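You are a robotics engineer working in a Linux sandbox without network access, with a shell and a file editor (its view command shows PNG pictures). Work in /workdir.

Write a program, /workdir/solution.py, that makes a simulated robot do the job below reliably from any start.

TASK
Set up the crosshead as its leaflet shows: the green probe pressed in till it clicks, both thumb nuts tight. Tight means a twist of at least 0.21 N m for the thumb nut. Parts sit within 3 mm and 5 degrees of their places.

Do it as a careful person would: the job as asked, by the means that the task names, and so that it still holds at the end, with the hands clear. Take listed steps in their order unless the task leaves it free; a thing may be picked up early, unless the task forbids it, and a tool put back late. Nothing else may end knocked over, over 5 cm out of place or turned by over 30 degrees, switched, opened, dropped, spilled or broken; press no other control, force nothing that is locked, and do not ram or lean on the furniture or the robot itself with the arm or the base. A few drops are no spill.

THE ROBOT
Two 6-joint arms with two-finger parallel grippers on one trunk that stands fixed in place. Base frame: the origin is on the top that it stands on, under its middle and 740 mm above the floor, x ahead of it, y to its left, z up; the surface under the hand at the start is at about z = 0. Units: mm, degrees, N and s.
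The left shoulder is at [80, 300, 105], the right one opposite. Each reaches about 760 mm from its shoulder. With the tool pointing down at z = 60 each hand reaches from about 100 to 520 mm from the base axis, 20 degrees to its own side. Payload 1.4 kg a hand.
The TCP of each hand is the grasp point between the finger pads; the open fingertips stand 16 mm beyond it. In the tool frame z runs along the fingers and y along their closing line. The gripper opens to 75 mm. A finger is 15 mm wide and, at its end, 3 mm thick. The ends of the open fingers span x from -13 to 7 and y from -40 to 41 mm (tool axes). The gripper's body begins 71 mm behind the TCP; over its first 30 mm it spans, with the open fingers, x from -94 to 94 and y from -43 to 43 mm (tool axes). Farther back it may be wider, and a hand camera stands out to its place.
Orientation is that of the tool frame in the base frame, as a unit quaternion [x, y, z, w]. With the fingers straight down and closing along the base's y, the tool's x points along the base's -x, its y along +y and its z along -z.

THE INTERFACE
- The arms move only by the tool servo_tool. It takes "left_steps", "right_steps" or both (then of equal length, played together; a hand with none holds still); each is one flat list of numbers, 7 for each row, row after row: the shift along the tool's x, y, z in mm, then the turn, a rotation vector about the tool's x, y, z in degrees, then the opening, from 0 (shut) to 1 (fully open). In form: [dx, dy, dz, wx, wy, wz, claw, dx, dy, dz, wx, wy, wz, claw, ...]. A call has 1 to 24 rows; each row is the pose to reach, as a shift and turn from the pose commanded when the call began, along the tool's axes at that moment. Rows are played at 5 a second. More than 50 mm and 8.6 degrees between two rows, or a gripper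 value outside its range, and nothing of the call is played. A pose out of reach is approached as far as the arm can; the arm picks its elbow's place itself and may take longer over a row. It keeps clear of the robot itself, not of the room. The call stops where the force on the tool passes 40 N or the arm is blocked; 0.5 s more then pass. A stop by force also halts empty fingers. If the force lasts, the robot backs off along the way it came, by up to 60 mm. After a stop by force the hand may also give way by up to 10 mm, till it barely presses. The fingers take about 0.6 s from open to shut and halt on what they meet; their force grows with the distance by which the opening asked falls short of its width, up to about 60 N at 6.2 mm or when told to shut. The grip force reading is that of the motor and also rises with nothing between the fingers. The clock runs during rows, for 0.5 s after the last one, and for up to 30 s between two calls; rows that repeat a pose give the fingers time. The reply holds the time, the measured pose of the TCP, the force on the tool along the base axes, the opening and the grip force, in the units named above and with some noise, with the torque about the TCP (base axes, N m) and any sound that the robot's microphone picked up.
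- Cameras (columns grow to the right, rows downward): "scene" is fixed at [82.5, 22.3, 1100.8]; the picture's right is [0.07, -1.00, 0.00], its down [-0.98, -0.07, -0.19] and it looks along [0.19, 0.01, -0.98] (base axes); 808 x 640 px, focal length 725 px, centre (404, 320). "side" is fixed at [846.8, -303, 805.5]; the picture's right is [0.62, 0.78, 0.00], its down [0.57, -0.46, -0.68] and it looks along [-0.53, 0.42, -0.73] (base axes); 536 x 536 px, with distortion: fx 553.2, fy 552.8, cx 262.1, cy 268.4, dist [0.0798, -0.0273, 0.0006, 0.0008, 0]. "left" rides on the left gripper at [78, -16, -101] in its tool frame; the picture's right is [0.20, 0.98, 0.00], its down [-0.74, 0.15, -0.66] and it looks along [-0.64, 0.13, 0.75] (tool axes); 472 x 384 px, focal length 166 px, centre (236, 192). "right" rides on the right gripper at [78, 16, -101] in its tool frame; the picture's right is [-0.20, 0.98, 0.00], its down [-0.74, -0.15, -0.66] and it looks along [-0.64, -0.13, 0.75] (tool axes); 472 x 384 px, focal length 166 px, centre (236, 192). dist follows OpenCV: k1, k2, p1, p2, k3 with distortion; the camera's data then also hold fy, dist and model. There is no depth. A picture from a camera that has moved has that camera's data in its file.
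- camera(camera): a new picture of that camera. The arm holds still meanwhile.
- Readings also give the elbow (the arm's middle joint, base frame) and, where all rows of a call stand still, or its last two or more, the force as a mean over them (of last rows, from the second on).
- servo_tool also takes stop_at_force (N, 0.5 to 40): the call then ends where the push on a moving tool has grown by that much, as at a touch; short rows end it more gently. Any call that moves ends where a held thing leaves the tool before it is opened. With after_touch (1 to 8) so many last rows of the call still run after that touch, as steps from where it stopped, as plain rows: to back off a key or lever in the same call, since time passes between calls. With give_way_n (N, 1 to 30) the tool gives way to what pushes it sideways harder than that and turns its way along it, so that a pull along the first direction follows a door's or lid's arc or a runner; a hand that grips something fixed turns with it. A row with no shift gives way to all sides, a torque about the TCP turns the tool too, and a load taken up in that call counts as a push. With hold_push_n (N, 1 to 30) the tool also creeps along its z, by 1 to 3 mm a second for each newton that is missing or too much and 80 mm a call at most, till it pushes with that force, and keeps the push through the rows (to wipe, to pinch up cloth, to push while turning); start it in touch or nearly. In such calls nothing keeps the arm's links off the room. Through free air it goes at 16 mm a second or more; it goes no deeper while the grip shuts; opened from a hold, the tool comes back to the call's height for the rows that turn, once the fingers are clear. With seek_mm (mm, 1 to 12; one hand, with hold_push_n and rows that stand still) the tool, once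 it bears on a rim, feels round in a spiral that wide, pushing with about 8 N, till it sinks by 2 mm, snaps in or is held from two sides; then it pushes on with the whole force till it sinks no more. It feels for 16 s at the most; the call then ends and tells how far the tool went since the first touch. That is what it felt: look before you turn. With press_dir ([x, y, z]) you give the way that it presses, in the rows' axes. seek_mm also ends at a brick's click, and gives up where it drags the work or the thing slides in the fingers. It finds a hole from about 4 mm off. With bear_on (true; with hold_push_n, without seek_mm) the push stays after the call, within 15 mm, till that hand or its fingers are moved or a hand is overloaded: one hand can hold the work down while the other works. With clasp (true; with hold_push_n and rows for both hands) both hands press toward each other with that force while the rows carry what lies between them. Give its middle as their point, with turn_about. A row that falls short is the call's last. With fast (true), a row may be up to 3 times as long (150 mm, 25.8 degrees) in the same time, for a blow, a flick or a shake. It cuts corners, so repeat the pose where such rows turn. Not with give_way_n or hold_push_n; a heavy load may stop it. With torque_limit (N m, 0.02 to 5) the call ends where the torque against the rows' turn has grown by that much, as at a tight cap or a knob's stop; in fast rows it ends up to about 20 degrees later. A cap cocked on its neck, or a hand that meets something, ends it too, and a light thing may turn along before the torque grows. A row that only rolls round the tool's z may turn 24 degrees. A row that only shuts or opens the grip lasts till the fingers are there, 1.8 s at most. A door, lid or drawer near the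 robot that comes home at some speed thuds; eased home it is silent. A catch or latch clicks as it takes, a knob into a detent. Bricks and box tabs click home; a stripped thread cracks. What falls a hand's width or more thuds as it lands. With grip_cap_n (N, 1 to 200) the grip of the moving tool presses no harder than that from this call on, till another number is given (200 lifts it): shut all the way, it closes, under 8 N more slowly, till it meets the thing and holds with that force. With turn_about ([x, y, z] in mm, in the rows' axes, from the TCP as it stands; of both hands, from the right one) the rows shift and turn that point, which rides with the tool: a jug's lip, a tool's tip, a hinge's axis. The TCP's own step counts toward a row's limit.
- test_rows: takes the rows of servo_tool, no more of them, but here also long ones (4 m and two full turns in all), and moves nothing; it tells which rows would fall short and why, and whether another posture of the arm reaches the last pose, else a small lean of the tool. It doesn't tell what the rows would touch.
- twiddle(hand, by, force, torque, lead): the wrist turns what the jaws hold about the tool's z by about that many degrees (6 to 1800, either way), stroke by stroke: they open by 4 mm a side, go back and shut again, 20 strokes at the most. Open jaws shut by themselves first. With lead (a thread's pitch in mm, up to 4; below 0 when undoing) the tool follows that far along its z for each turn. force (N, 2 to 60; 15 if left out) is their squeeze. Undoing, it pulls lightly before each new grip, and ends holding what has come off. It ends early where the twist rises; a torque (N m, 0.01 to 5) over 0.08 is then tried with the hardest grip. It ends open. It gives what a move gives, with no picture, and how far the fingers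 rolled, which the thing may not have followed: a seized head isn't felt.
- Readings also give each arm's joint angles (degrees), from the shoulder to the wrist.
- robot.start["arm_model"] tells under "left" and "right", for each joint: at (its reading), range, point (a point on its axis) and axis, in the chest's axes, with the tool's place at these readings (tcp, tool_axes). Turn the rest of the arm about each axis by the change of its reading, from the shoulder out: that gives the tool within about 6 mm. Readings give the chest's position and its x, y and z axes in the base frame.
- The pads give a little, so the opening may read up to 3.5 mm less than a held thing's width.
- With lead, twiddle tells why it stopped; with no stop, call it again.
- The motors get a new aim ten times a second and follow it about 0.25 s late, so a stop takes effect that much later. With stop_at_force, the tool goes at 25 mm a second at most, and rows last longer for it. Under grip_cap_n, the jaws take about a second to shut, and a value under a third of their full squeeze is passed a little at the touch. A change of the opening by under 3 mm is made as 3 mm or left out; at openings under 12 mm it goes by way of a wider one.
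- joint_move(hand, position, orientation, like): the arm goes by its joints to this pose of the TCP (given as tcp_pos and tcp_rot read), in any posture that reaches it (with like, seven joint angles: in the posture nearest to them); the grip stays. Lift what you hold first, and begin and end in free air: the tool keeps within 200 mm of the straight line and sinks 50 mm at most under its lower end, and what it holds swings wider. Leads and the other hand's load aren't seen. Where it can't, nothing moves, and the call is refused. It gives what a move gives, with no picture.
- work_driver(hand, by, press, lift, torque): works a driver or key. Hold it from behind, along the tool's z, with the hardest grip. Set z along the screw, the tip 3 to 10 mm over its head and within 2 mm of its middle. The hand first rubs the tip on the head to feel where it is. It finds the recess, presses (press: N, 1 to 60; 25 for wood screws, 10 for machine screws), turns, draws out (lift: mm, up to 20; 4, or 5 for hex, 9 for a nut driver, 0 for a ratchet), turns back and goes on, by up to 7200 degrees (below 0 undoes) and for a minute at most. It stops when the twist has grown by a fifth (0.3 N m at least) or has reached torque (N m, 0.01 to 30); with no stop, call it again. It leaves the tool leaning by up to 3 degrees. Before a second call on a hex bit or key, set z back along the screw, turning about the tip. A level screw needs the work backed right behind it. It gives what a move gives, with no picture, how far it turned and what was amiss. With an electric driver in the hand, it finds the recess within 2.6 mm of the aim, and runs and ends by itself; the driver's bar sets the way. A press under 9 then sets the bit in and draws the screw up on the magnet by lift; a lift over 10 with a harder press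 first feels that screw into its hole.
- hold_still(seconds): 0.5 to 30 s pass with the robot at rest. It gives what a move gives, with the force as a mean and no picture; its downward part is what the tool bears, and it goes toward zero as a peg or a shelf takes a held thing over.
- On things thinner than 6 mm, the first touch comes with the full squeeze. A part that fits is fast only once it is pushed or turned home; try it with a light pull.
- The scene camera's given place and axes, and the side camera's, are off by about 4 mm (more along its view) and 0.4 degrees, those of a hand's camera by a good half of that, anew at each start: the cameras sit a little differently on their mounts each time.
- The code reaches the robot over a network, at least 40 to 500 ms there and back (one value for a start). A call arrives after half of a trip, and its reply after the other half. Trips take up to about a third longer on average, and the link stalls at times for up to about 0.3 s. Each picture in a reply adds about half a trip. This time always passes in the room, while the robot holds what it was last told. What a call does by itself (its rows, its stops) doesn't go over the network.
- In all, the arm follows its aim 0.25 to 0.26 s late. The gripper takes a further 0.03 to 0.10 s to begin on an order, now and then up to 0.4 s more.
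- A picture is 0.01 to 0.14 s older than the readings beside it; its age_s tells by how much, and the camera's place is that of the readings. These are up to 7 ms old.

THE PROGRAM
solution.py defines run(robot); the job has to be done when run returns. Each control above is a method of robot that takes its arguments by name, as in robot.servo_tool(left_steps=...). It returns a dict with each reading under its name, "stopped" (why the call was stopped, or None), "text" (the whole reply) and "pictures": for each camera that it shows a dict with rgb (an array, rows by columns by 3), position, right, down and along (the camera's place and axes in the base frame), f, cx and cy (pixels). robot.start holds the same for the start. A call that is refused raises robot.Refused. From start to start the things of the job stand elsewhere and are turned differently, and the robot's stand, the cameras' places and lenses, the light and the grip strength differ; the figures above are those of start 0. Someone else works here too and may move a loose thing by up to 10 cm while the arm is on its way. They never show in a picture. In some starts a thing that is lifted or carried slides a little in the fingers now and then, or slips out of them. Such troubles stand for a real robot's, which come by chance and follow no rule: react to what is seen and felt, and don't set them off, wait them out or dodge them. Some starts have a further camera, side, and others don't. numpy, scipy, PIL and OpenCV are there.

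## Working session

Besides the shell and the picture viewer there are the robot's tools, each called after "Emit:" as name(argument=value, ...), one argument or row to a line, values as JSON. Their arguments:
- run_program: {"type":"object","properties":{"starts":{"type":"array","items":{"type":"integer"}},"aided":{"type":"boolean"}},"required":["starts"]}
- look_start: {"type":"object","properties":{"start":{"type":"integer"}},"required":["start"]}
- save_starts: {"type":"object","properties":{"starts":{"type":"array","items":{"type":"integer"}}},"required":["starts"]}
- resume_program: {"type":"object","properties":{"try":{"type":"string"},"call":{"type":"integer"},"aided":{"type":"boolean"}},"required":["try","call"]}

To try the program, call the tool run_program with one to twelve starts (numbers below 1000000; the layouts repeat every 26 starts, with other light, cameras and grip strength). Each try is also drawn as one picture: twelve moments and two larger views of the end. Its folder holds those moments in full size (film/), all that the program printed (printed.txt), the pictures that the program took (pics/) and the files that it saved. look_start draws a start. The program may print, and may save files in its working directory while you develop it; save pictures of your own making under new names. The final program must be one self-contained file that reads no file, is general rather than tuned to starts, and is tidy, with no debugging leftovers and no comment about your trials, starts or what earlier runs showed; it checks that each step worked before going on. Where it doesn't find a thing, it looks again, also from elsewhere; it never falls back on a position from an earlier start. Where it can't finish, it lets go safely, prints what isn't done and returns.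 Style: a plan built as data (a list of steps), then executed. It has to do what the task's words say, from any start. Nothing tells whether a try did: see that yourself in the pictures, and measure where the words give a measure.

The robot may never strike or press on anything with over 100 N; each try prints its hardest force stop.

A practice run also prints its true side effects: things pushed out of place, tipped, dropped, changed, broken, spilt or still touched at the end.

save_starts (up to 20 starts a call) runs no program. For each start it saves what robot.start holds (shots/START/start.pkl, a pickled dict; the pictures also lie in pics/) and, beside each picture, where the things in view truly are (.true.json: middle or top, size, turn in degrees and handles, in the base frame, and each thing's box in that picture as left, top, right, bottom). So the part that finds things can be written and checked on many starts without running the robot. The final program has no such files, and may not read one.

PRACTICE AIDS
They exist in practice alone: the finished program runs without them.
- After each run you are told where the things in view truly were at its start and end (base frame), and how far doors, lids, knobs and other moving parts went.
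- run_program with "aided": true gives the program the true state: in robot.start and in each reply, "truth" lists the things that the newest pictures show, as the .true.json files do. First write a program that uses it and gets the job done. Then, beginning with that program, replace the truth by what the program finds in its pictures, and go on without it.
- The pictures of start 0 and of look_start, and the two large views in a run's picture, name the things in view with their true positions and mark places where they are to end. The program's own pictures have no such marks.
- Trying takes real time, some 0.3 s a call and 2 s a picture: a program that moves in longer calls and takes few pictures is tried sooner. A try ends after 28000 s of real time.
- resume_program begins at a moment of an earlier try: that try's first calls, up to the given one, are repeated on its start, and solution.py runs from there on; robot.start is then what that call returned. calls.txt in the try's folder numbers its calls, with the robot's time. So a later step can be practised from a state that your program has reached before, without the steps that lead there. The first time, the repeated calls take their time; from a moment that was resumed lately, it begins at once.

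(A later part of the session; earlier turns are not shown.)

```bash
cd /workdir; cat src/i_job.py
```

```text
# ---------------------------------------------------------------- the job

PARKED = np.array([0.0, -15, 57, -30, 90, 0])  # upright over the base, out of the other arm's way
FOLDED = [np.array([swing, -35, 88, 81, 90, 0.0]) for swing in (-75, -140, 0)]  # close over the base, hiding little
PART_COUNTS = {"heater": 4, "collar": 2, "nut": 2}
EASY = 14.0         # the cost up to which a hold is taken without a closer search
SURE = 0.6          # the trust from which a part is not looked for any further


class Job:
    """What is known of the table, and the steps that can be done on it."""

    def __init__(self, robot):
        self.robot = robot
        self.arms = []
        self.arms += [Arm(robot, side, self.arms) for side in ("left", "right")]
        self.things = [Thing("post", POST, np.eye(4), True)]
        self.things += [Thing("base", ARM_BASE, flat(*arm.chain.base[:2]), True) for arm in self.arms]
        self.block, self.table, self.first_view = None, None, None
        self.doubts, self.upset = [], set()  # parts that a close look did not find; kinds that may have fallen over
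        self.seated, self.turned, self.drag = {}, {}, {}

    def known(self, *kinds):
        return [t for t in self.things if t.kind in kinds]

    def loose(self, kind):
        """The parts of a kind that are left to fit; one that sticks on the block goes before the others."""
        parts = [t for t in self.known(kind) if not t.fixed]
        return [t for t in parts if t.bottom > 30] or [t for t in parts if t.trust > SURE] or parts

    def sure_of(self, kind):
        return any(t.trust > SURE for t in self.loose(kind))

    def others(self, *things):
        return [t for t in self.things if t not in things]

    def solids(self, *things):
        """What may stand between a hand camera and these things."""
        return [(t.shape, t.T) for t in self.known(*SHAPES, "block", "rack") if t not in things]

    def doubted(self, thing):
        """How often a close look has failed to find such a thing in this place."""
        return sum(t.kind == thing.kind and lying(t.T) == lying(thing.T) and norm(t.place - thing.place) < 25
                   for t in self.doubts)

    # ------------------------------------------------------------ keeping the arms out of the way

    def unfold(self):
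        """Lifts both hands from where they start, swinging aside first if the leaflet is in the way."""
        view, maps = self.overview(self.robot.start["pictures"]["scene"])
        leaflets = [Thing("leaflet", LEAFLET, T) for score, T in spot(view, maps, LEAFLET_LOOK, 1) if score > 0.85]
        for arm in self.arms:
            starts = [np.r_[arm.q[0] + swing, arm.q[1:]] for swing in (0, 7, -7)]
            ways = [[q, np.r_[q[0], -20, q[2:]], np.r_[q[0], FOLDED[0][1:]], FOLDED[0]] for q in starts]
            gaps = [clearance(arm.spheres(np.linspace(*way[:2], 20), OPENING), leaflets).min() for way in ways]
            dbg("unfold", gaps)
            arm.sweep(ways[np.minimum(gaps, 8).argmax()])

    def move(self, arm, goal, opening=None):
        """Brings an arm to a posture. It first rises to where its fingers have room, and only then sets them."""
        things, before = self.others(arm.held), arm.opening
        arm.opening = max(before, opening or 0)
        above = headroom(arm, arm.q, things)
        arm.opening = before
        if norm(above - arm.q) > 0:
            arm.sweep([above])
        arm.opening = min(opening or before, OPENING)
        arm.sweep(route(arm, arm.reachable(goal), things))

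    def travel(self, arm, T, opening=None):
        self.move(arm, arm.posture(T), opening)

    def clear_way(self, worker=None, posture=PARKED):
        """Parks the arms that do not work, the one that reaches out farther first."""
        for arm in sorted(self.arms, key=lambda arm: -norm((arm.pose[:3, 3] - arm.chain.base)[:2]) + arm.pose[2, 3]):
            if arm is not worker and np.abs(arm.q - posture).max() > 4:
                self.move(arm, posture)

    # ------------------------------------------------------------ looking over the table

    def picture(self, camera):
        return self.robot.camera(camera=camera)["pictures"][camera]

    def colours(self, view):
        covered = []
        for arm in self.arms:
            shoulder, elbow, _, _ = arm.chain.links(arm.q)
            covered += [*arm.spheres(arm.q, arm.opening), *((*p, 50) for p in np.linspace(shoulder, elbow, 6))]
        return colour_maps(view, covered)

    def overview(self, picture, align=False):
        """The view of a fixed camera and its colour maps; `align` corrects the camera's place by the block."""
        view = View(picture, camera_pose(picture))
        if align:
            T = self.block.T
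            fit = search_shape(view, BLOCK, T, np.array([20, 20, 5, 0, 0, 1]), shifts(T, 30, 2), reaches=(4, 3, 2, 1.5))
            view.T = (T @ inverse(fit.T) if fit.agreement > 0.5 else np.eye(4)) @ view.T
        return view, self.colours(view)

    def overviews(self):
        """Views of the table from the fixed cameras with the arms here and there, and how far each is trusted."""
        for posture in FOLDED:
            self.clear_way(posture=posture)
            view, maps = self.overview(self.picture("scene"))
            if posture is FOLDED[0]:
                self.table, self.first_view = (view, maps["table"].copy()), self.first_view or view
            yield view, maps, 1.0
            if "side" in self.robot.start["pictures"] and self.block and posture is FOLDED[1]:
                yield *self.overview(self.picture("side"), align=True), 0.8

    def close_views(self):
        """Views of the table from the hands' cameras."""
        for arm in self.arms:
            self.clear_way(arm)
            for reach, headings in ((400, range(-80, 81, 32)), (200, range(80, -81, -40))):
                for heading in np.array(headings, float):
                    place = arm.chain.base * (1, 1, 0) + about(2, heading) @ (reach, 0, 160)
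                    q = arm.posture(pose(tool_turn(reach / 20, heading), place))
                    if arm.chain.slack(q) < 2 or norm((place - self.block.place)[:2]) > 420:
                        continue
                    if min(clearance(arm.spheres(q, OPENING), self.things), arm.chain.self_gap(q)) > 25:
                        self.move(arm, q)
                        view = arm.look()
                        yield view, self.colours(view), 0.8

    def find_fixtures(self):
        """Finds the block, the probe's rack and the leaflet."""
        for view, maps, _ in self.overviews():
            for _, T in spot(view, maps, BLOCK_LOOK, 1) if self.block is None else ():
                fits = [fit_shape(view, BLOCK, T @ flat(0, 0, yaw), np.array([5, 5, 0, 0, 0, 4]), reaches=(4, 3, 2, 1.5))
                        for yaw in (0, 90, 180, 270)]
                darkness = [sample(maps["hole"], view.project(carry(f.T, (*PROBE_HOLE, TOP)))[None])[0] for f in fits]
                dbg("block", [f.agreement for f in fits], darkness)
                fit = fits[int(np.argmax([f.agreement + 0.2 * dark for f, dark in zip(fits, darkness)]))]
                if fit.agreement > 0.5:
                    self.block = Thing("block", BLOCK, fit.T, True)
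                    self.things.append(self.block)
            for look, shape in ((RACK_LOOK, RACK), (LEAFLET_LOOK, LEAFLET)):
                for score, T in spot(view, maps, look, 1) if not self.known(look.kind) else ():
                    dbg(look.kind, score, T[:2, 3], bearing(T[:, 0]))
                    self.things += [Thing(look.kind, shape, T, True)] * int(score > 0.55)
            if len(self.known("block", "rack", "leaflet")) == 3:
                break
        if self.block is None:
            raise Trouble("the crosshead's block is not in sight")

    def is_new(self, part):
        """Whether the scene camera's picture has changed where a part is."""
        uv = self.first_view.project(carry(part.T, 0.6 * part.shape.hull + 0.4 * part.shape.middle))
        return np.mean(norm(sample(self.table[0].rgb - self.first_view.rgb, uv), axis=1) > 25) > 0.3

    def candidates(self, view, maps, kinds):
        """What may be loose parts in a view."""
        furniture = [t for t in self.things if t.fixed and t.kind != "rack"]
        for thing in furniture:
            blank(view, maps, thing)
        parts = list(spot_parts(view, maps, [look for look in LOOKS if look.kind in kinds], self.solids()))
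        fallen = [look for look in FALLEN_LOOKS if look.kind in kinds and look.kind in self.upset]
        for part in spot_parts(view, maps, fallen, self.solids()):
            part.trust *= 0.9 if self.is_new(part) else 0.4
            parts.append(part)
        return [part for part in parts if distance(part.place + 5 * UP, furniture) > 0
                and min(norm((part.place - arm.chain.base)[:2]) for arm in self.arms) < 850]

    def gather(self, views, seen, found, kept):
        """Takes in view after view; after each it notes the likeliest parts so far and yields the least trust in them."""
        missing = {kind: PART_COUNTS.get(kind, 1) - sum(t.kind == kind for t in kept) for kind in SHAPES}
        for view, maps, trust in views:
            self.things, chosen = kept, []
            seen.append((view, maps))
            for part in self.candidates(view, maps, [kind for kind in SHAPES if missing[kind]]):
                part.trust = part.trust * trust - 0.42 * self.doubted(part)
                found.append(part)
            for part in sorted(found, key=lambda t: -t.trust):
                wanted = part.trust > 0.25 and sum(t.kind == part.kind for t in chosen) < missing[part.kind]
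                if wanted and not any(overlap(t, part) for t in chosen):
                    chosen += [part] * all(not shows_bare(*other, part, self.solids()) for other in seen)
            self.things = kept + chosen
            dbg("found", len(chosen), "of", sum(missing.values()), *[(t.kind, round(float(t.trust), 2), t.place[:2].round().tolist()) for t in chosen])
            yield min([t.trust for t in chosen], default=1) * (len(chosen) == sum(missing.values()))

    def find_parts(self, needed=None):
        """Looks for the loose parts anew, from one place after another while some are missing or doubtful.

        The hands go searching only for the kind that is needed now.
        """
        notes = [], [], [t for t in self.things if t.fixed or t.bottom > 30]
        any(trust > SURE for trust in self.gather(self.overviews(), *notes))
        if needed and not self.sure_of(needed):
            any(self.sure_of(needed) for _ in self.gather(self.close_views(), *notes))
        for part in self.loose(needed) if needed in self.upset and TUMBLES[needed] else ():
            if part.bottom < 15 and (lying(part.T) or self.is_new(part)):
                self.examine(part)

    # ------------------------------------------------------------ looking closely

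    def locate(self, arm, view, thing, span):
        """Fits a thing's edges to a hand camera's view, searching `span` mm round its known place."""
        hiders = self.solids(thing, arm.held)
        hiders += [(arm.held.shape, arm.pose @ arm.grip)] if arm.held else []
        step = max(norm(view.T[:3, 3] - carry(thing.T, thing.shape.middle)) / view.focal[0], span / 24)
        yaws = (-4, 0, 4) if span > 10 and not is_round(thing) else (0,)
        if thing is self.block:
            spread, plane = np.array([span] * 3 + [span / 6] * 2 + [4]), view.T
        else:
            spread, plane = np.array([span, span, min(span, 8), 1, 1, 4]), view.T if span < 20 else np.eye(4)
        fit = search_shape(view, thing.shape, thing.T, spread, shifts(thing.T, span, step, yaws, plane), others=hiders,
                           pivot=level(thing.T), reaches=(4, 3, 2, 1.5, 1.5) if span > 30 else (3, 2, 1.5, 1.5))
        dbg_fit("locate " + thing.kind, view, thing.shape, fit, hiders)
        return fit

    def viewpoints(self, arm, point, distances):
        """Safe postures from which the hand camera sees a point."""
        R = tool_turn(np.array([5.0, 20, 35, 50])[:, None], np.arange(0, 360, 20.0)).reshape(-1, 1, 3, 3)
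        aims = lattice((15, 70), (-35, 35), distances)
        q = arm.posture(pose(R, point - (R @ aims[..., None])[..., 0])).reshape(-1, 6)
        q = q[(arm.chain.slack(q) > 6) & (arm.chain.self_gap(q) > 25)]
        return q[clearance(arm.spheres(q, OPENING) + (0, 0, 0, arm.doubt), self.things) > 32]

    def calibrate(self, side):
        """Learns how an arm truly moves from views of the block."""
        arm, top = next(arm for arm in self.arms if arm.side == side), carry(self.block.T, TOP * UP)
        self.clear_way(arm)
        visited, mounted = [arm.posture(T) for T in arm.failures], False
        for _ in range(9):
            options = self.viewpoints(arm, top, (130, 180))
            if len(options) < 12:
                options = self.viewpoints(arm, top, (130, 180, 230, 280, 330))
            if not len(options) or len(arm.sightings) >= 6:
                break
            apart = norm((options[:, None] - (visited or [np.median(options, 0)])) * (2, 1.5, 1, 1, 1, 0.5), axis=-1).min(1)
            visited.append(options[apart.argmax() if visited else apart.argmin()])
            self.move(arm, visited[-1])
            view = arm.look()
            mounted = mounted or arm.find_mount(view)
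            for span in (15, 40) if arm.sightings else (40, 70, 110):
                fit = self.locate(arm, view, self.block, span)
                if fit.agreement > 0.55:
                    arm.calibrate(view, self.block, fit)
                    dbg("calibrated", arm.side, mounted, arm.offsets, 100 * (arm.gains - 1), untwist(arm.stand), arm.mount[:3, 3])
                    break
        if len(arm.sightings) < 3:
            raise Trouble(f"the {side} hand's camera does not find the block")

    def see_block(self, arm, learn=True):
        """A view from the hand, and where the block stands for this arm in this posture."""
        view = arm.look()
        fit = self.locate(arm, view, self.block, 6)
        if fit.agreement > 0.5 and learn:
            arm.calibrate(view, self.block, fit)
            fit = self.locate(arm, view, self.block, 3)
        return view, fit.T if fit.agreement > 0.5 else self.block.T

    def sight(self, arm, thing, landmark, span):
        """Looks at a loose part and notes where it stands; returns whether its place is in view at all."""
        view = arm.look()
        fit = self.locate(arm, view, thing, span)
        if not fit.count:
            return False
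        if fit.agreement < 0.6:
            fit = max(fit, self.locate(arm, view, thing, 1.4 * span + 6), key=lambda f: f.agreement)
        if fit.agreement < 0.52:
            if view.inside(view.project(carry(thing.T, thing.shape.hull))).mean() < 0.7:
                return False
            self.things.remove(thing)
< truncated lines 266-410 >
...-------------------------------- taking and placing

    def take(self, hold):
        arm, thing = hold.arm, hold.thing
        width, rise = GRIPS[thing.kind][0], lift_height(thing)
        dbg("hold", thing.kind, arm.side, hold.cost, "tilt", round(np.degrees(np.arctan2(hold.grip[0, 2], -hold.grip[2, 2]))), carry(hold.grip, TIP * UP), *[round(bearing(s[:, 1]) - 90) for s in (hold.take, hold.put) if s is not None], "bank", hold.take[2, 1])
        stance = inverse(thing.T) @ hold.take
        self.close_in(arm, thing, lambda: holding(thing.T @ stance, hold.grip), width + 16, rise)
        T = holding(thing.T @ stance, hold.grip)
        arm.settle(raised(T, rise - 6), tolerance=1.5)
        arm.line(raised(T, 4), 6)
        arm.settle(T, tolerance=1)
        dbg("at grasp", untwist(inverse(T) @ arm.pose), arm.force)
        arm.set_opening(0, grip_cap_n=200)
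        dbg("shut", arm.width, arm.reply[arm.side + "_finger_force"], untwist(inverse(T) @ arm.pose), arm.force)
        if not width - 4.5 < arm.width < width + 1.5:
            raise Trouble(f"the fingers missed the {thing.kind}")
        grip = inverse(arm.pose) @ thing.T @ stance
        arm.held, arm.grip = thing, shifted(grip, (0, -carry(grip, GRIPS[thing.kind][1] * UP)[1], 0))
        arm.line(raised(arm.pose, rise), 8)
        self.check_grip(arm, arm.look())

    def let_go(self, arm, kind, rise):
        arm.held = None
        arm.set_opening(GRIPS[kind][0] + 8)
        arm.withdraw(rise)

    def set_down(self, arm, seat=None):
        """Stands the held part on a free place, if a seat is given on one from where it goes there with ease."""
        thing, rise = arm.held, lift_height(arm.held)
        places = thing.place[None] if thing.kind == "probe" and not lying(thing.T) else self.free_places(thing)
        places = places[norm(places - arm.chain.base, axis=1) < 690][:60]
        banked = lattice(BANKS[:3], BANKS, [0])
        choices = [([STANDING], 0 * banked[:1]), ([STANDING], banked)]
        if thing.kind == "heater" or lying(thing.T):
            sides = [resting(thing.kind, TUMBLES[thing.kind][0]) @ flat(0, 0, yaw) for yaw in (0, 180)]
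            choices[thing.kind != "probe":] = (sides, 0 * banked[:1]), (sides, banked)
        for rests, leans in choices:
            rests = (pose(about(2, np.arange(0, 360, 20.0)))[:, None] @ rests).reshape(-1, 1, 4, 4)
            ways = rests @ pose(Rotation.from_rotvec(leans, degrees=True).as_matrix())
            stands = pose(p=places[:, None, None]) @ ways
            costs = rate(arm, stands @ inverse(arm.grip), GRIPS[thing.kind][0] + 8, rise, self.others(thing))
            costs += norm(leans, axis=1) / 2
            if np.isfinite(costs.min()):
                break
        options, rated = stands[costs < costs.min() + 4], []
        for T in (T for T in options[::len(options) // 30 + 1] if arm.reaches(T @ inverse(arm.grip))):
            thing.T = at_rest(T)
            onward = seat and self.best_hold([thing], seat, fine=False)
            rated.append((onward.cost if onward else 99 * bool(seat), len(rated), T))
            if rated[-1][0] < 9:
                break
        if not rated:
            raise Trouble(f"no place to set the {thing.kind} down")
        T = min(rated)[2]
        dbg("set down", T[:3, 3], bearing(T[:, 0]), [r[0] for r in rated])
        self.travel(arm, raised(T, rise) @ inverse(arm.grip))
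        self.check_grip(arm, arm.look())
        arm.settle(raised(T, rise - 8) @ inverse(arm.grip), arm.grip[:3, 3])
        arm.line(raised(T, 4) @ inverse(arm.grip), 6)
        arm.line(raised(T, -3) @ inverse(arm.grip), 2, free=False)
        arm.bear(carry(arm.pose, TIP * UP) * (1, 1, 0), 1.5)
        thing.T = at_rest(shifted(T, (arm.foot - T[:3, 3]) * (1, 1, 0)))
        self.let_go(arm, thing.kind, rise)

    def way_out(self, thing):
        """The direction from a part that no hand can take to the nearest place where one could."""
        T, found = thing.T, []
        for reach, way in itertools.product((25, 50, 80), spokes(12)):
            if not found or found[0][0] == reach:
                thing.T = shifted(T, reach * way)
                hold = distance(thing.place + 7 * UP, self.others(thing)) > 15 and self.best_hold([thing], None, fine=True)
                found += [(reach, hold.cost, bearing(way))] if hold else []
        thing.T = T
        return min(found)[2] if found else bearing(min((arm.chain.base - thing.place for arm in self.arms), key=norm))

    def rake(self, thing):
        """Draws a part toward a better place, with the shut fingertips behind it."""
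        heading, options = self.way_out(thing), []
        for depth in (5, 2.5, 1):
            for arm, slant in itertools.product(self.arms, (0, 25, -25, 50, -50)):
                cost, way = rake_stroke(arm, thing, about(2, heading + slant)[:, 0], depth, self.others(thing))
                options.append((cost / np.cos(np.radians(slant)) ** 2, way, arm))
            cost, way, arm = min(options, key=lambda o: o[0])
            if cost < 70:
                break
        if np.isinf(cost):
            self.doubts.append(thing)
            raise Trouble(f"the {thing.kind} is out of reach")
        dbg("rake", arm.side, cost, heading, bearing(way[2, :3, 3] - way[0, :3, 3]), way[0, :3, 2], way[0, :3, 1])
        way, rise = inverse(thing.T) @ way, max(thing.top, 14)
        self.close_in(arm, thing, lambda: thing.T @ way[0], 20, rise)
        arm.set_opening(0, grip_cap_n=10)
        arm.settle(raised(thing.T @ way[0], rise - 4), tolerance=1)
        for T in thing.T @ way:
            arm.line(raised(T, -6), 2, rest=1, free=False)
            dbg("dragged", arm.pose[:3, 3] - T[:3, 3])
        arm.withdraw(rise + 10)
        self.find_parts(thing.kind)

    def reach_for(self, seat):
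        """The hold by which a part goes to its seat. A part that has none is first brought to a better place."""
        for moves in range(9):
            things = self.loose(seat.kind)
            if not things:
                self.doubts = []
                raise Trouble(f"no {seat.kind} is in sight")
            direct = self.choose(things, seat)
            if direct and (direct.cost < 1.5 * EASY or seat.kind == "probe" or moves > 3):
                return direct
            relay = self.choose(things)
            if direct and (not relay or direct.cost < relay.cost + 12):
                return direct
            if relay:
                self.take(relay)
                self.set_down(relay.arm, seat)
            else:
                self.rake(things[0])
        raise Trouble(f"no way to bring the {seat.kind} to its seat")

    def stays_behind(self, arm):
        """Draws a part back from its seat; returns whether it has left the fingers there instead."""
        if arm.held:
            with contextlib.suppress(Trouble):
                arm.withdraw(20)
        return not arm.held

    def fit(self, seat):
        """Takes a part, sets it in its seat and sees that it sits there."""
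        hold = self.reach_for(seat)
        arm, thing = hold.arm, hold.thing
        self.take(hold)
        try:
            Insertion(self, seat, hold).run()
        except Trouble:
            if norm(arm.foot - seat.frame(self.block.T)[:3, 3]) > seat.rise + 15 or not self.stays_behind(arm):
                raise
        thing.T, self.seated[seat] = raised(seat.frame(self.block.T), seat.rest), thing
        self.let_go(arm, seat.kind, seat.rise - seat.rest + 5)
        if (height := self.confirm(arm, seat, seat.rest)) > seat.rest + 3.5:
            self.seated.pop(seat).T = raised(seat.frame(self.block.T), height)
            raise Trouble(f"the {seat.kind} stands too high")
        thing.fixed, self.turned[seat] = True, 0

    def pushing(self, seat):
        """The arm, and its tool's pose in the seat's frame, that push a part's top straight down with shut fingertips."""
        frame, options = seat.frame(self.block.T), []
        top = carry(frame, SHAPES[seat.kind].height * UP)
        for arm in self.arms:
            R = tool_turn(np.arange(-5, 36, 5.0)[:, None], bearing(top - arm.chain.base))
            R = (R @ about(2, np.arange(-115, 116, 5.0))).reshape(-1, 3, 3)
            lowest_point = TIP * UP - (5, 2.5, 0) * np.tanh(R[:, 2] / 0.2)
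            tools = pose(R, top - np.einsum("nij,nj->ni", R, lowest_point))
            costs = rate(arm, tools, 0, 30, self.others(self.seated[seat])) + 12 * norm(R[:, :2, 2], axis=1)
            costs += np.maximum(12 - arm.chain.slack(arm.posture(tools)), 0)
            costs += np.nan_to_num(np.maximum(10 - arm.chain.self_gap(arm.posture(raised(tools, -60))), 0) / 2, nan=20)
            options.append((costs.min(), arm, inverse(frame) @ tools[costs.argmin()]))
        cost, arm, tool = min(options, key=lambda o: o[0])
        if np.isinf(cost):
            raise Trouble(f"no hand gets at the {seat.kind}'s top")
        dbg("pushing", arm.side, cost, arm.posture(frame @ tool), (frame @ tool)[:3, 2])
        return arm, tool

    def press(self, seat):
        """Presses a part home, harder and harder till it clicks."""
        if not any(arm.sounds & CLICKS for arm in self.arms):
            arm, tool = self.pushing(seat)
            self.clear_way(arm)
            self.travel(arm, raised(seat.frame(self.block.T) @ tool, seat.rest + 20), 30)
            frame = raised(seat.frame(self.see_block(arm)[1]), seat.rest)
            arm.set_opening(0, grip_cap_n=30)
            arm.settle(raised(frame @ tool, 4))
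            arm.line(raised(frame @ tool, -3), 2, free=False)
            top = carry(frame, SHAPES[seat.kind].height * UP)
            for force in (*range(6, 32, 4), *range(33, 52, 3)):
                if arm.sounds & CLICKS or arm.bear(top, force):
                    break
                dbg("pressed", force, carry(arm.pose, TIP * UP) - top, arm.load(top), arm.force)
            if not arm.guessing:
                arm.bear(top, 1)
            arm.withdraw(35)
            arm.set_opening(30)
            if not arm.sounds & CLICKS and self.confirm(arm, seat, 0) > 2:
                raise Trouble(f"the {seat.kind} does not click")
        self.seated[seat].T = seat.frame(self.block.T)

    # ------------------------------------------------------------ turning the nuts

    def strokes(self, seat):
        """The arm, the tilt and the headings, clockwise, of the longest stroke that turns a nut."""
        place, tilts, found = seat.frame(self.block.T)[:3, 3] - NUT_GRIP * UP, np.arange(-10, 46, 5.0), []
        for arm in self.arms:
            headings = bearing(place - arm.chain.base) + np.arange(110, -111, -5.0)
            costs = rate(arm, grasp("nut", place, tilts[:, None], headings), 46, 4, self.others(self.seated[seat]))
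            for tilt, row in zip(tilts, costs):
                for able, run in itertools.groupby(zip(row < 12, headings), key=lambda pair: pair[0]):
                    run = [heading for _, heading in run]
                    found += [(min(5 * len(run), 165) - 2 * abs(tilt), arm, tilt, run)] * int(able and len(run) > 6)
        if not found:
            raise Trouble("no way to turn the nut")
        _, arm, tilt, run = max(found, key=lambda f: f[0])
        spare = max(len(run) - 33, 0) // 2
        return arm, tilt, run[spare], run[-1 - spare]

    def straddle(self, seat):
        """Sets open fingers round a nut."""
        arm, tilt, first, last = self.strokes(seat)
        dbg("strokes", arm.side, tilt, first, last)
        self.clear_way(arm)
        middle = (first + last) / 2
        above = raised(grasp("nut", seat.frame(self.block.T)[:3, 3], tilt + np.arange(0, 25, 5.0), middle), 23)
        self.travel(arm, above[np.argmax(arm.chain.slack(arm.posture(above)) > 3)], 46)
        place = seat.frame(self.see_block(arm)[1])[:3, 3] - NUT_GRIP * UP
        arm.line(grasp("nut", place, tilt, middle), 6)
        return Wrench(arm, place, tilt, first, last)

    def run_down(self, seat):
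        """Screws a nut down till it almost touches, so that the plate stays level."""
        wrench, needed = self.straddle(seat), (seat.rest - 0.5) / PITCH * 360
        while (left := needed - self.turned[seat]) > 10 and wrench.regrip(20):
            self.turned[seat] += max(wrench.turn(left, 14), 10)
            self.drag.setdefault(seat, []).append(wrench.twist)
            dbg("stroke", self.turned[seat], wrench.arm.width, wrench.twist, wrench.arm.reply[wrench.arm.side + "_wrist_torque"][2])
        self.seated[seat].T = seat.frame(self.block.T)
        wrench.leave()
        if (height := self.confirm(wrench.arm, seat, 0)) > 4:
            self.turned[seat] = (seat.rest - height) / PITCH * 360
            raise Trouble("the nut has not run down")

    def tighten(self, seat):
        """Turns a nut on till it holds the full twist without giving way."""
        wrench, drag = self.straddle(seat), np.clip(np.median(self.drag.get(seat, [0.1])), 0.05, 0.2)
        for _ in range(20):
            if wrench.tighten(drag):
                return wrench.leave()
        raise Trouble("the nut does not come tight")

    # ------------------------------------------------------------ running the plan

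    def free_hands(self, seat=None):
        """Sets down what a hand still holds, and draws the open hands up from the work."""
        for arm in self.arms:
            if arm.pose[2, 3] > 270 and not arm.held:
                continue
            arm.failures.append(arm.pose)
            if arm.held and arm.width > GRIPS[arm.held.kind][0] - 6:
                arm.withdraw(45)
                self.set_down(arm, seat)
            else:
                arm.held = None
                arm.set_opening(arm.width + 14)
                arm.withdraw(40)

    def perform(self, step):
        """Does a step; after trouble it frees the hands, looks again and tries anew. Returns what stood in the way."""
        seat, trouble = next((a for a in step.arguments if isinstance(a, Seat)), None), None
        for _ in range(10):
            try:
                if trouble and self.block:
                    self.free_hands(seat)
                    if seat and seat not in self.seated:
                        self.upset.add(seat.kind)
                        self.find_parts(seat.kind)
                if seat and seat not in self.seated and step.action is not Job.fit:
                    self.fit(seat)
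                step.action(self, *step.arguments)
                return None
            except (Trouble, self.robot.Refused, ValueError) as error:
                dbg("TROUBLE", error, *[__import__("traceback").format_exc()] * isinstance(error, ValueError))
                trouble = str(error)
        return trouble

    def withdraw(self):
        """Leaves the table with empty hands, as far as that can be done safely."""
        for action in (self.free_hands, self.clear_way):
            with contextlib.suppress(Trouble, self.robot.Refused, ValueError):
                action()
```

```bash
cd /workdir; sed -n 262,412p src/i_job.py
```

```text
        if fit.agreement < 0.52:
            if view.inside(view.project(carry(thing.T, thing.shape.hull))).mean() < 0.7:
                return False
            self.things.remove(thing)
            self.doubts.append(thing)
            raise Trouble(f"the {thing.kind} is not where it was seen")
        seen, agreement = inverse(view.T) @ fit.T, fit.agreement
        arm.calibrate(view, landmark, fit)
        spread = np.array([10, 10, 0.3, 0, 0, 0 if is_round(thing) else 6])
        fit = fit_shape(view, thing.shape, thing.T, spread, level(thing.T), view.T @ seen, self.solids(thing))
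        dbg("sighted", thing.kind, (view.T @ seen)[:3, 3], fit.T[:3, 3], fit.agreement)
        if fit.agreement < 0.45 * agreement:
            arm.sightings.pop()
            raise Trouble(f"the {thing.kind} does not show as it should")
        thing.T, thing.trust = raised(fit.T, thing.place[2] - fit.T[2, 3]), 1.0
        return True

    def examine(self, part):
        """Sees from close by, and from two sides, in which way a part rests that may have fallen over."""
        options = [(arm, self.viewpoints(arm, part.centre, (130, 170))) for arm in self.arms]
        arm, postures = max(options, key=lambda option: len(option[1]))
        postures, seen = postures[np.all(self.in_sight(arm, postures, part), 0)], []
        for _ in range(2):
            if len(postures):
                q = postures[norm(postures - np.median(postures, 0), axis=1).argmin()]
                postures = postures[norm(postures - q, axis=1) > 50]
                self.clear_way(arm)
                self.move(arm, q, OPENING)
                seen.append(max(rests_seen(arm.look(), part, self.solids(part)), key=lambda rest: rest[0]))
                dbg("examined", part.kind, seen[-1][0], seen[-1][1][:3, 3], np.degrees(np.arccos(seen[-1][1][2, 2])), bearing(seen[-1][1][:, 2]))
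        agreement, T = max(seen, key=lambda rest: rest[0], default=(0, None))
        if agreement > 0.5:
            part.T, part.trust = T, 1.0

    def in_sight(self, arm, q, thing):
        """Whether the hand's camera has a free view of a thing, for many postures."""
        foot = thing.centre + thing.bottom * UP
        cameras, top = arm.forward(q) @ arm.mount, foot + 10 * UP
        x, y, z = (inverse(cameras) @ np.r_[foot, 1]).T[:3]
        rays = top + np.linspace(0.05, 1, 30)[:, None] * (cameras[:, None, :3, 3] - top)
        free = clearance(np.concatenate([rays, 0 * rays[..., :1]], -1), self.known("leaflet", "block", "rack")) > 3
        return (y > -0.9 * z) & (np.abs(x) < z) & (free | (thing.bottom > 15)), y < -0.25 * z

    def close_in(self, arm, thing, aim, opening, rise):
        """Brings the hand over a part, looking from a little way off and from there; aim() is its pose at the part."""
        self.clear_way(arm)
        landmark, span = Thing(thing.kind, thing.shape, level(thing.T)), 45 if self.doubted(thing) else 26
        offsets = [radius * side + up * UP for up in (95, 75, 55) for radius in (70, 40) for side in spokes(8)]
        postures = arm.posture(pose(p=np.array(offsets)) @ aim())
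        postures = postures[(arm.chain.slack(postures) > 3) & (arm.chain.self_gap(postures) > 25)]
        free, off_fingers = self.in_sight(arm, postures, thing)
        sighted = False
        for q in postures[free & off_fingers & (clearance(arm.spheres(postures, OPENING), self.things) > 22)][:3]:
            self.move(arm, q, OPENING)
            if sighted := self.sight(arm, thing, landmark, span):
                break
        self.travel(arm, raised(aim(), rise), opening)
        if sighted and self.in_sight(arm, arm.q[None], thing)[0].all():
            self.sight(arm, thing, landmark, 7)
        elif not sighted and not self.sight(arm, thing, landmark, span):
            raise Trouble(f"the {thing.kind} is hidden from the hand's camera")

    def check_grip(self, arm, view, floor=None):
        """Sees how the part lies in the fingers; `floor` is the height that its foot rests on, if it does."""
        T, shape, ray = arm.pose @ arm.grip, arm.held.shape, unit(arm.foot - view.T[:3, 3])
        view.hiders, others = [(Jaws(GRIPS[arm.held.kind][0] + 3), arm.pose)], self.solids(arm.held)
        pivot, spread = pose(T[:3, :3], carry(arm.pose, (TIP - 3) * UP)), np.array([2.5, 0.7, 1, 0.5, 0.7, 0.5])
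        if floor is not None and ray[2] < -0.3:
            pivot = T = shifted(T, ray * np.clip((floor - arm.foot[2]) / ray[2], -6, 6))
            spread = np.array([3, 0.7, 0.1, 0.5, 1, 0.5])
        fit = search_shape(view, shape, T, spread, shifts(T, 3.2, 0.8), pivot=pivot, others=others)
        dbg_fit("grip " + arm.held.kind, view, shape, fit, others)
        if fit.agreement < 0.6 and floor is None:
            slides = np.array([pivot @ twist((x, 0, z, 0, turn, 0)) @ inverse(pivot) @ T
                               for x, z, turn in lattice(range(-8, 9), range(-9, 10), range(-24, 25, 4))])
            slid = search_shape(view, shape, T, np.array([4, 1, 4, 1, 10, 1]), slides, tries=5, pivot=pivot, others=others)
            dbg_fit("slid " + arm.held.kind, view, shape, slid, others)
            fit = slid if slid.agreement > max(fit.agreement + 0.22, 0.65) else fit
        arm.grip = inverse(arm.pose) @ (fit.T if fit.agreement > 0.45 else T)

    def inspect(self, arm, seat, expected):
        """How well the part shows over its seat, and how high."""
        view, block = self.see_block(arm, learn=False)
        shape, frame, hiders = SHAPES[seat.kind], seat.frame(block), self.solids(self.seated[seat])
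        fits = [fit_shape(view, shape, raised(frame, height), np.array([0.4, 0.4, 1.5, 0.3, 0.3, 0.5]), others=hiders)
                for height in np.arange(expected % 3, seat.entry + 3, 3.0)]
        heights = np.array([fit.T[2, 3] - frame[2, 3] for fit in fits])
        best = np.argmax([fit.agreement for fit in fits] - 0.12 * (np.abs(heights - expected) > 3))
        dbg_fit("inspect " + seat.kind, view, shape, fits[best], hiders)
        dbg("verified", seat.kind, fits[best].agreement, fits[best].count, heights[best] - expected, [f.agreement for f in fits])
        return fits[best].agreement, heights[best]

    def confirm(self, arm, seat, expected):
        """How high over its seat the part stands, seen from elsewhere if need be. A part that is gone is loose again."""
        (agreement, height), visited = self.inspect(arm, seat, expected), [arm.q]
        while agreement < 0.5 and len(visited) < 4:
            options = self.viewpoints(arm, seat.frame(self.block.T)[:3, 3] + 15 * UP, (110, 150))
            options = options[norm(options[:, None] - visited, axis=-1).min(1) > 40]
            if not len(options):
                break
            steepness = -(arm.forward(options) @ arm.mount)[:, 2, 2]
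            visited.append(options[np.argmin(norm(options - arm.q, axis=1) - 150 * steepness)])
            self.move(arm, visited[-1], OPENING)
            agreement, height = max((agreement, height), self.inspect(arm, seat, expected))
        if agreement < 0.38:
            self.things.remove(self.seated.pop(seat))
            raise Trouble(f"the {seat.kind} is not in its seat")
        return height if agreement >= 0.5 else expected

    # ------------------------------------------------------------ choosing holds

    def best_hold(self, things, seat, fine):
        """The best way to take one of some like parts and, if a seat is given, to bring it there."""
        kind, step, options = things[0].kind, 5.0 if fine else 10.0, []
        flat_out = not seat and any(lying(t.T) for t in things)
        width, (holds, awkward) = GRIPS[kind][0], grips(kind, fine, bool(seat), flat_out)
        banks = BANKS if fine and not seat and kind != "probe" else (0,)
        for arm in self.arms:
            puts = [Site(arm, stances(Thing(kind, SHAPES[kind], raised(seat.frame(self.block.T), seat.rest)), step), holds,
                         width + 8, seat.rise - seat.rest, self.others(*things * (len(things) == 1)))] if seat else []
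            for thing in things:
                take = Site(arm, stances(thing, step, banks), holds, width + 16, lift_height(thing), self.others(thing))
                options.append((arm, thing, [take, *puts]))
        for _ in range(60):
            totals = np.array([awkward + sum(site.costs.min(1) for site in sites) for _, _, sites in options])
            best, grip = np.unravel_index(totals.argmin(), totals.shape)
            if np.isinf(totals[best, grip]):
                break
            arm, thing, sites = options[best]
            stands = [site.stance(grip) for site in sites]
            if all(stand is not None for stand in stands):
                return Hold(totals[best, grip], arm, thing, holds[grip], *stands)
        return None

    def choose(self, things, seat=None):
        hold = self.best_hold(things, seat, fine=False)
        return hold if hold and hold.cost < EASY else self.best_hold(things, seat, fine=True)

    def free_places(self, thing):
        """Bare places on the table; the roomy ones near the block come first."""
        places = lattice(range(130, 560, 30), range(-540, 541, 30), [0])
        view, bare = self.table
        ring = places[:, None] + circles(0, 0, thing.shape.radius, thing.shape.radius + 20)
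        places = places[sample(bare, view.project(ring)).min(1) > 0.6]
        room = distance(places + 5 * UP, self.others(thing)) - thing.shape.radius
        order = np.argsort(norm(places - self.block.place, axis=1) - 3 * np.minimum(room, 80))
        return places[order[room[order] > 25]]

    # ------------------------------------------------------------ taking and placing

    def take(self, hold):
```

```bash
cd /workdir; cat src/h_work.py src/z_plan.py
```

```text
# ---------------------------------------------------------------- seating parts and turning nuts

PECKS = [(0, 0), (0, 0), (1.3, 0), (-1.3, 0), (0, 1.1), (0, -1.1), (2.6, 0), (-2.6, 0), (0, 0),
         (1.3, 1.1), (-1.3, -1.1), (1.3, -1.1), (-1.3, 1.1), (4, 0), (-4, 0)]
CLICKS = {"snap", "click"}
PITCH = 1.25    # of the studs' thread
NUT_GRIP = 7.0  # how much lower than for carrying a nut is gripped for turning
TIGHT = 0.45    # N m, well over the least that is asked, as it is felt through the joints


@dataclass(frozen=True)
class Seat:
    """Where a part belongs in the block's frame. The other heights count from there."""

    kind: str
    place: tuple
    entry: float       # where the part meets its hole or stud
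    rise: float        # where it hangs clear over everything
    rest: float = 0.0  # where it comes to rest before it is pressed or screwed home

    def frame(self, block):
        return block @ flat(*self.place[:2], 90, self.place[2])


@dataclass
class Hold:
    """A way to move a part: the arm, the tool's pose in the part's frame, and the part's stance at either end."""

    cost: float
    arm: Arm
    thing: Thing
    grip: np.ndarray
    take: np.ndarray
    put: np.ndarray = None


class Insertion:
    """Brings a held part over its seat, finds the way in by light touches, and pushes it home."""

    def __init__(self, job, seat, hold):
        self.job, self.seat, self.arm, self.block = job, seat, hold.arm, job.block.T
        self.turn = pose(seat.frame(self.block)[:3, :3].T @ hold.put[:3, :3])
        self.drift = np.array([2.3 * hold.grip[0, 2], 0])  # a part that lands slides on, as the wrist gives

    @property
    def frame(self):
        return self.seat.frame(self.block) @ self.turn

    @property
    def foot(self):
        return carry(inverse(self.frame), self.arm.foot)

    def aim(self, x, y, height):
        return self.frame @ flat(x, y, 0, height) @ inverse(self.arm.grip)

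    def look(self, learn=False):
        if self.arm.guessing:
            raise Trouble(f"the hand met something over the {self.seat.kind}'s seat")
        view, self.block = self.job.see_block(self.arm, learn)
        return view

    def touch(self, spot, reach):
        """Comes down on a spot near the seat's axis, and follows the part down for as long as it sinks."""
        arm, seat, (x, y) = self.arm, self.seat, spot - self.drift
        if self.foot[2] < seat.entry + 2:
            arm.line(self.aim(*self.foot[:2], seat.entry + 5), 6, free=False)
        if norm(self.foot[:2] - (x, y)) > 1.5:
            arm.line(self.aim(x, y, seat.entry + 5))
        arm.settle(self.aim(x, y, seat.entry + 2.5), arm.grip[:3, 3])
        dbg("above", x, y, self.foot - seat.entry * UP)
        arm.line(self.aim(x, y, seat.entry - reach), 2, free=False)
        dbg("peck", self.foot - seat.entry * UP, arm.load(arm.foot))
        if self.foot[2] > seat.entry - 1:
            self.drift = np.clip(self.drift + 0.4 * (self.foot[:2] - spot - 0.4 * self.drift), -2.5, 2.5)
        for _ in range(8):
            before = self.foot[2]
            if seat.rest + 1 < before < seat.entry - 3.5:
                stride = min(2 * (seat.entry - before), 20)
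                arm.line(self.aim(*self.foot[:2], max(before - stride, seat.rest - 3)), 4, free=False)
            if before - self.foot[2] < 2:
                arm.bear(arm.foot, 5)
            dbg("sank", self.foot - seat.entry * UP, arm.load(arm.foot))
            if before - self.foot[2] < 0.7 or self.foot[2] < seat.rest - 8 or arm.guessing:
                break

    def run(self):
        """Ends with the part home, or so far in that it slides home once it is let go."""
        job, seat, arm = self.job, self.seat, self.arm
        job.travel(arm, self.aim(0, 0, seat.rise))
        job.check_grip(arm, self.look(learn=True))
        arm.line(self.aim(0, 0, seat.entry + 4), 4)
        self.look()
        # A shallow seat shows only by feel: against the height felt in the touch before, the first one beside it.
        shallow, rim = seat.entry - seat.rest < 4, -np.inf
        home = max(min(seat.rest + 3.5, (seat.rest + seat.entry) / 2), seat.entry - 7)
        for count, spot in enumerate(np.array([(0, 4.2)] * shallow + PECKS, float)):
            self.touch(spot, 3.5 if count else 4.5)
            sank = self.foot[2] < rim - 1.1
            view = self.look()
            dbg("stopped at", self.foot, self.drift)
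            if self.foot[2] < seat.rest - 6:
                raise Trouble(f"the {seat.kind} finds nothing to rest on")
            if sank if shallow else self.foot[2] < home:
                arm.bear(arm.foot, 1)
                return
            on_rim = abs(self.foot[2] - seat.entry) < 5
            job.check_grip(arm, view, self.frame[2, 3] + seat.entry + 0.7 if on_rim else None)
            rim = self.foot[2] if on_rim and abs(self.foot[2] - seat.entry) < 3 else -np.inf
            dbg("slid", self.foot - seat.entry * UP)
        raise Trouble(f"the {seat.kind} does not go in")


class Wrench:
    """A hand that stands over a nut and turns it in strokes about the upright, between two headings."""

    def __init__(self, arm, place, tilt, first, last):
        self.arm, self.place, self.tilt, self.first, self.last = arm, place, tilt, first, last
        self.middle, self.gripped = (first + last) / 2, False

    @property
    def heading(self):
        return self.middle + wrap(bearing(self.arm.pose[:, 1]) - 90 - self.middle)

    @property
    def twist(self):
        return -self.arm.load(self.place)[5]

    def swing(self, heading, pace):
        headings = np.linspace(self.heading, heading, int(abs(heading - self.heading) / pace) + 2)[1:]
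        return self.arm.follow(self.arm.posture(grasp("nut", self.place, self.tilt, headings)), free=False, fast=True)

    def swing_open(self, heading):
        self.arm.set_opening(46)
        self.arm.anchor()
        if self.swing(heading, 22):
            raise Trouble("the hand met something by the nut")

    def regrip(self, force):
        """Lets go, swings back, by whole flats of the nut if it can, and grips; returns whether it has the nut."""
        back = self.first + 2 - self.heading
        heading = self.heading + (back // 45 * 45 if self.gripped and back > 45 else back - 2)
        self.swing_open(heading)
        self.arm.settle(grasp("nut", self.place, self.tilt, heading), tolerance=1.5)
        self.gripped = True
        self.arm.set_opening(0, grip_cap_n=force)
        return 25 < self.arm.width < 32

    def turn(self, degrees, pace):
        """Turns clockwise as far as asked or as the stroke goes; returns how far."""
        before = self.heading
        self.swing(max(before - degrees, self.last), pace)
        return before - self.heading

    def tighten(self, drag):
        """One stroke with the full grip; returns whether the twist beyond the joints' drag came to stay high."""
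        if not self.regrip(200):
            raise Trouble("the fingers missed the nut")
        twists = [0.13] * 3
        while self.heading > self.last + 3 and min(twists[-3:]) < TIGHT and len(twists) < 150:
            if max(twists[-2:]) < 0.1:
                self.turn(12, 4)
            else:
                self.arm.bear(self.place, 0, drag + min(twists[-1] + 0.3, TIGHT + 0.2), rows=2)
            if self.arm.guessing:
                return twists[-1] > 0.75 * TIGHT
            twists.append(self.twist - drag)
            dbg("twist", self.heading, self.arm.width, twists[-1], self.arm.reply[self.arm.side + "_wrist_torque"][2])
        self.arm.bear(self.place)
        return min(twists[-3:]) >= TIGHT

    def leave(self):
        self.swing_open(self.middle)
        self.arm.withdraw(30)
# ---------------------------------------------------------------- the plan


@dataclass(frozen=True)
class Step:
    title: str
    action: object
    arguments: tuple = ()


def fitting(*seats):
    return [Step(f"fit the {seat.kind}", Job.fit, (seat,)) for seat in seats]


PROBE = Seat("probe", (*PROBE_HOLE, 46), 24, 35, 15)
NUTS = [Seat("nut", (x, y, 140), 10, 22, 7) for x, y in STUDS]
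PLAN = [
    Step("lift the hands", Job.unfold),
    Step("find the crosshead", Job.find_fixtures),
    Step("find the parts", Job.find_parts),
    *(Step(f"calibrate the {side} arm", Job.calibrate, (side,)) for side in ("right", "left")),
    *fitting(Seat("sleeve", (0, 0, 40), 30, 42),
             Seat("guider", (0, 0, 68.5), 11.5, 24),
             Seat("ring", (0, 0, 80), 8.5, 40),
             Seat("carrier", (0, 0, 90), 6, 32),
             Seat("die", (0, 0, 104), 8, 20),
             *(Seat("heater", (x, y, 32.5), 37.5, 49) for x, y in HEATER_HOLES),
             PROBE),
    Step("press the probe in", Job.press, (PROBE,)),
    *fitting(Seat("plate", (0, 0, 121), 29, 40),
             *(Seat("collar", (x, y, 131), 19, 30) for x, y in STUDS)),
    *(step for nut in NUTS for step in (*fitting(nut), Step("run the nut down", Job.run_down, (nut,)))),
    *(Step("tighten the nut", Job.tighten, (nut,)) for nut in (NUTS[1], NUTS[0], NUTS[1])),
    Step("clear the hands", Job.clear_way),
]


def run(robot):
    job = Job(robot)
    for done, step in enumerate(PLAN):
        if trouble := job.perform(step):
            job.withdraw()
            print(f"Stopped: {trouble}. Not done: {', '.join(left.title for left in PLAN[done:])}.")
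            return
    print("The crosshead is set up.")
```

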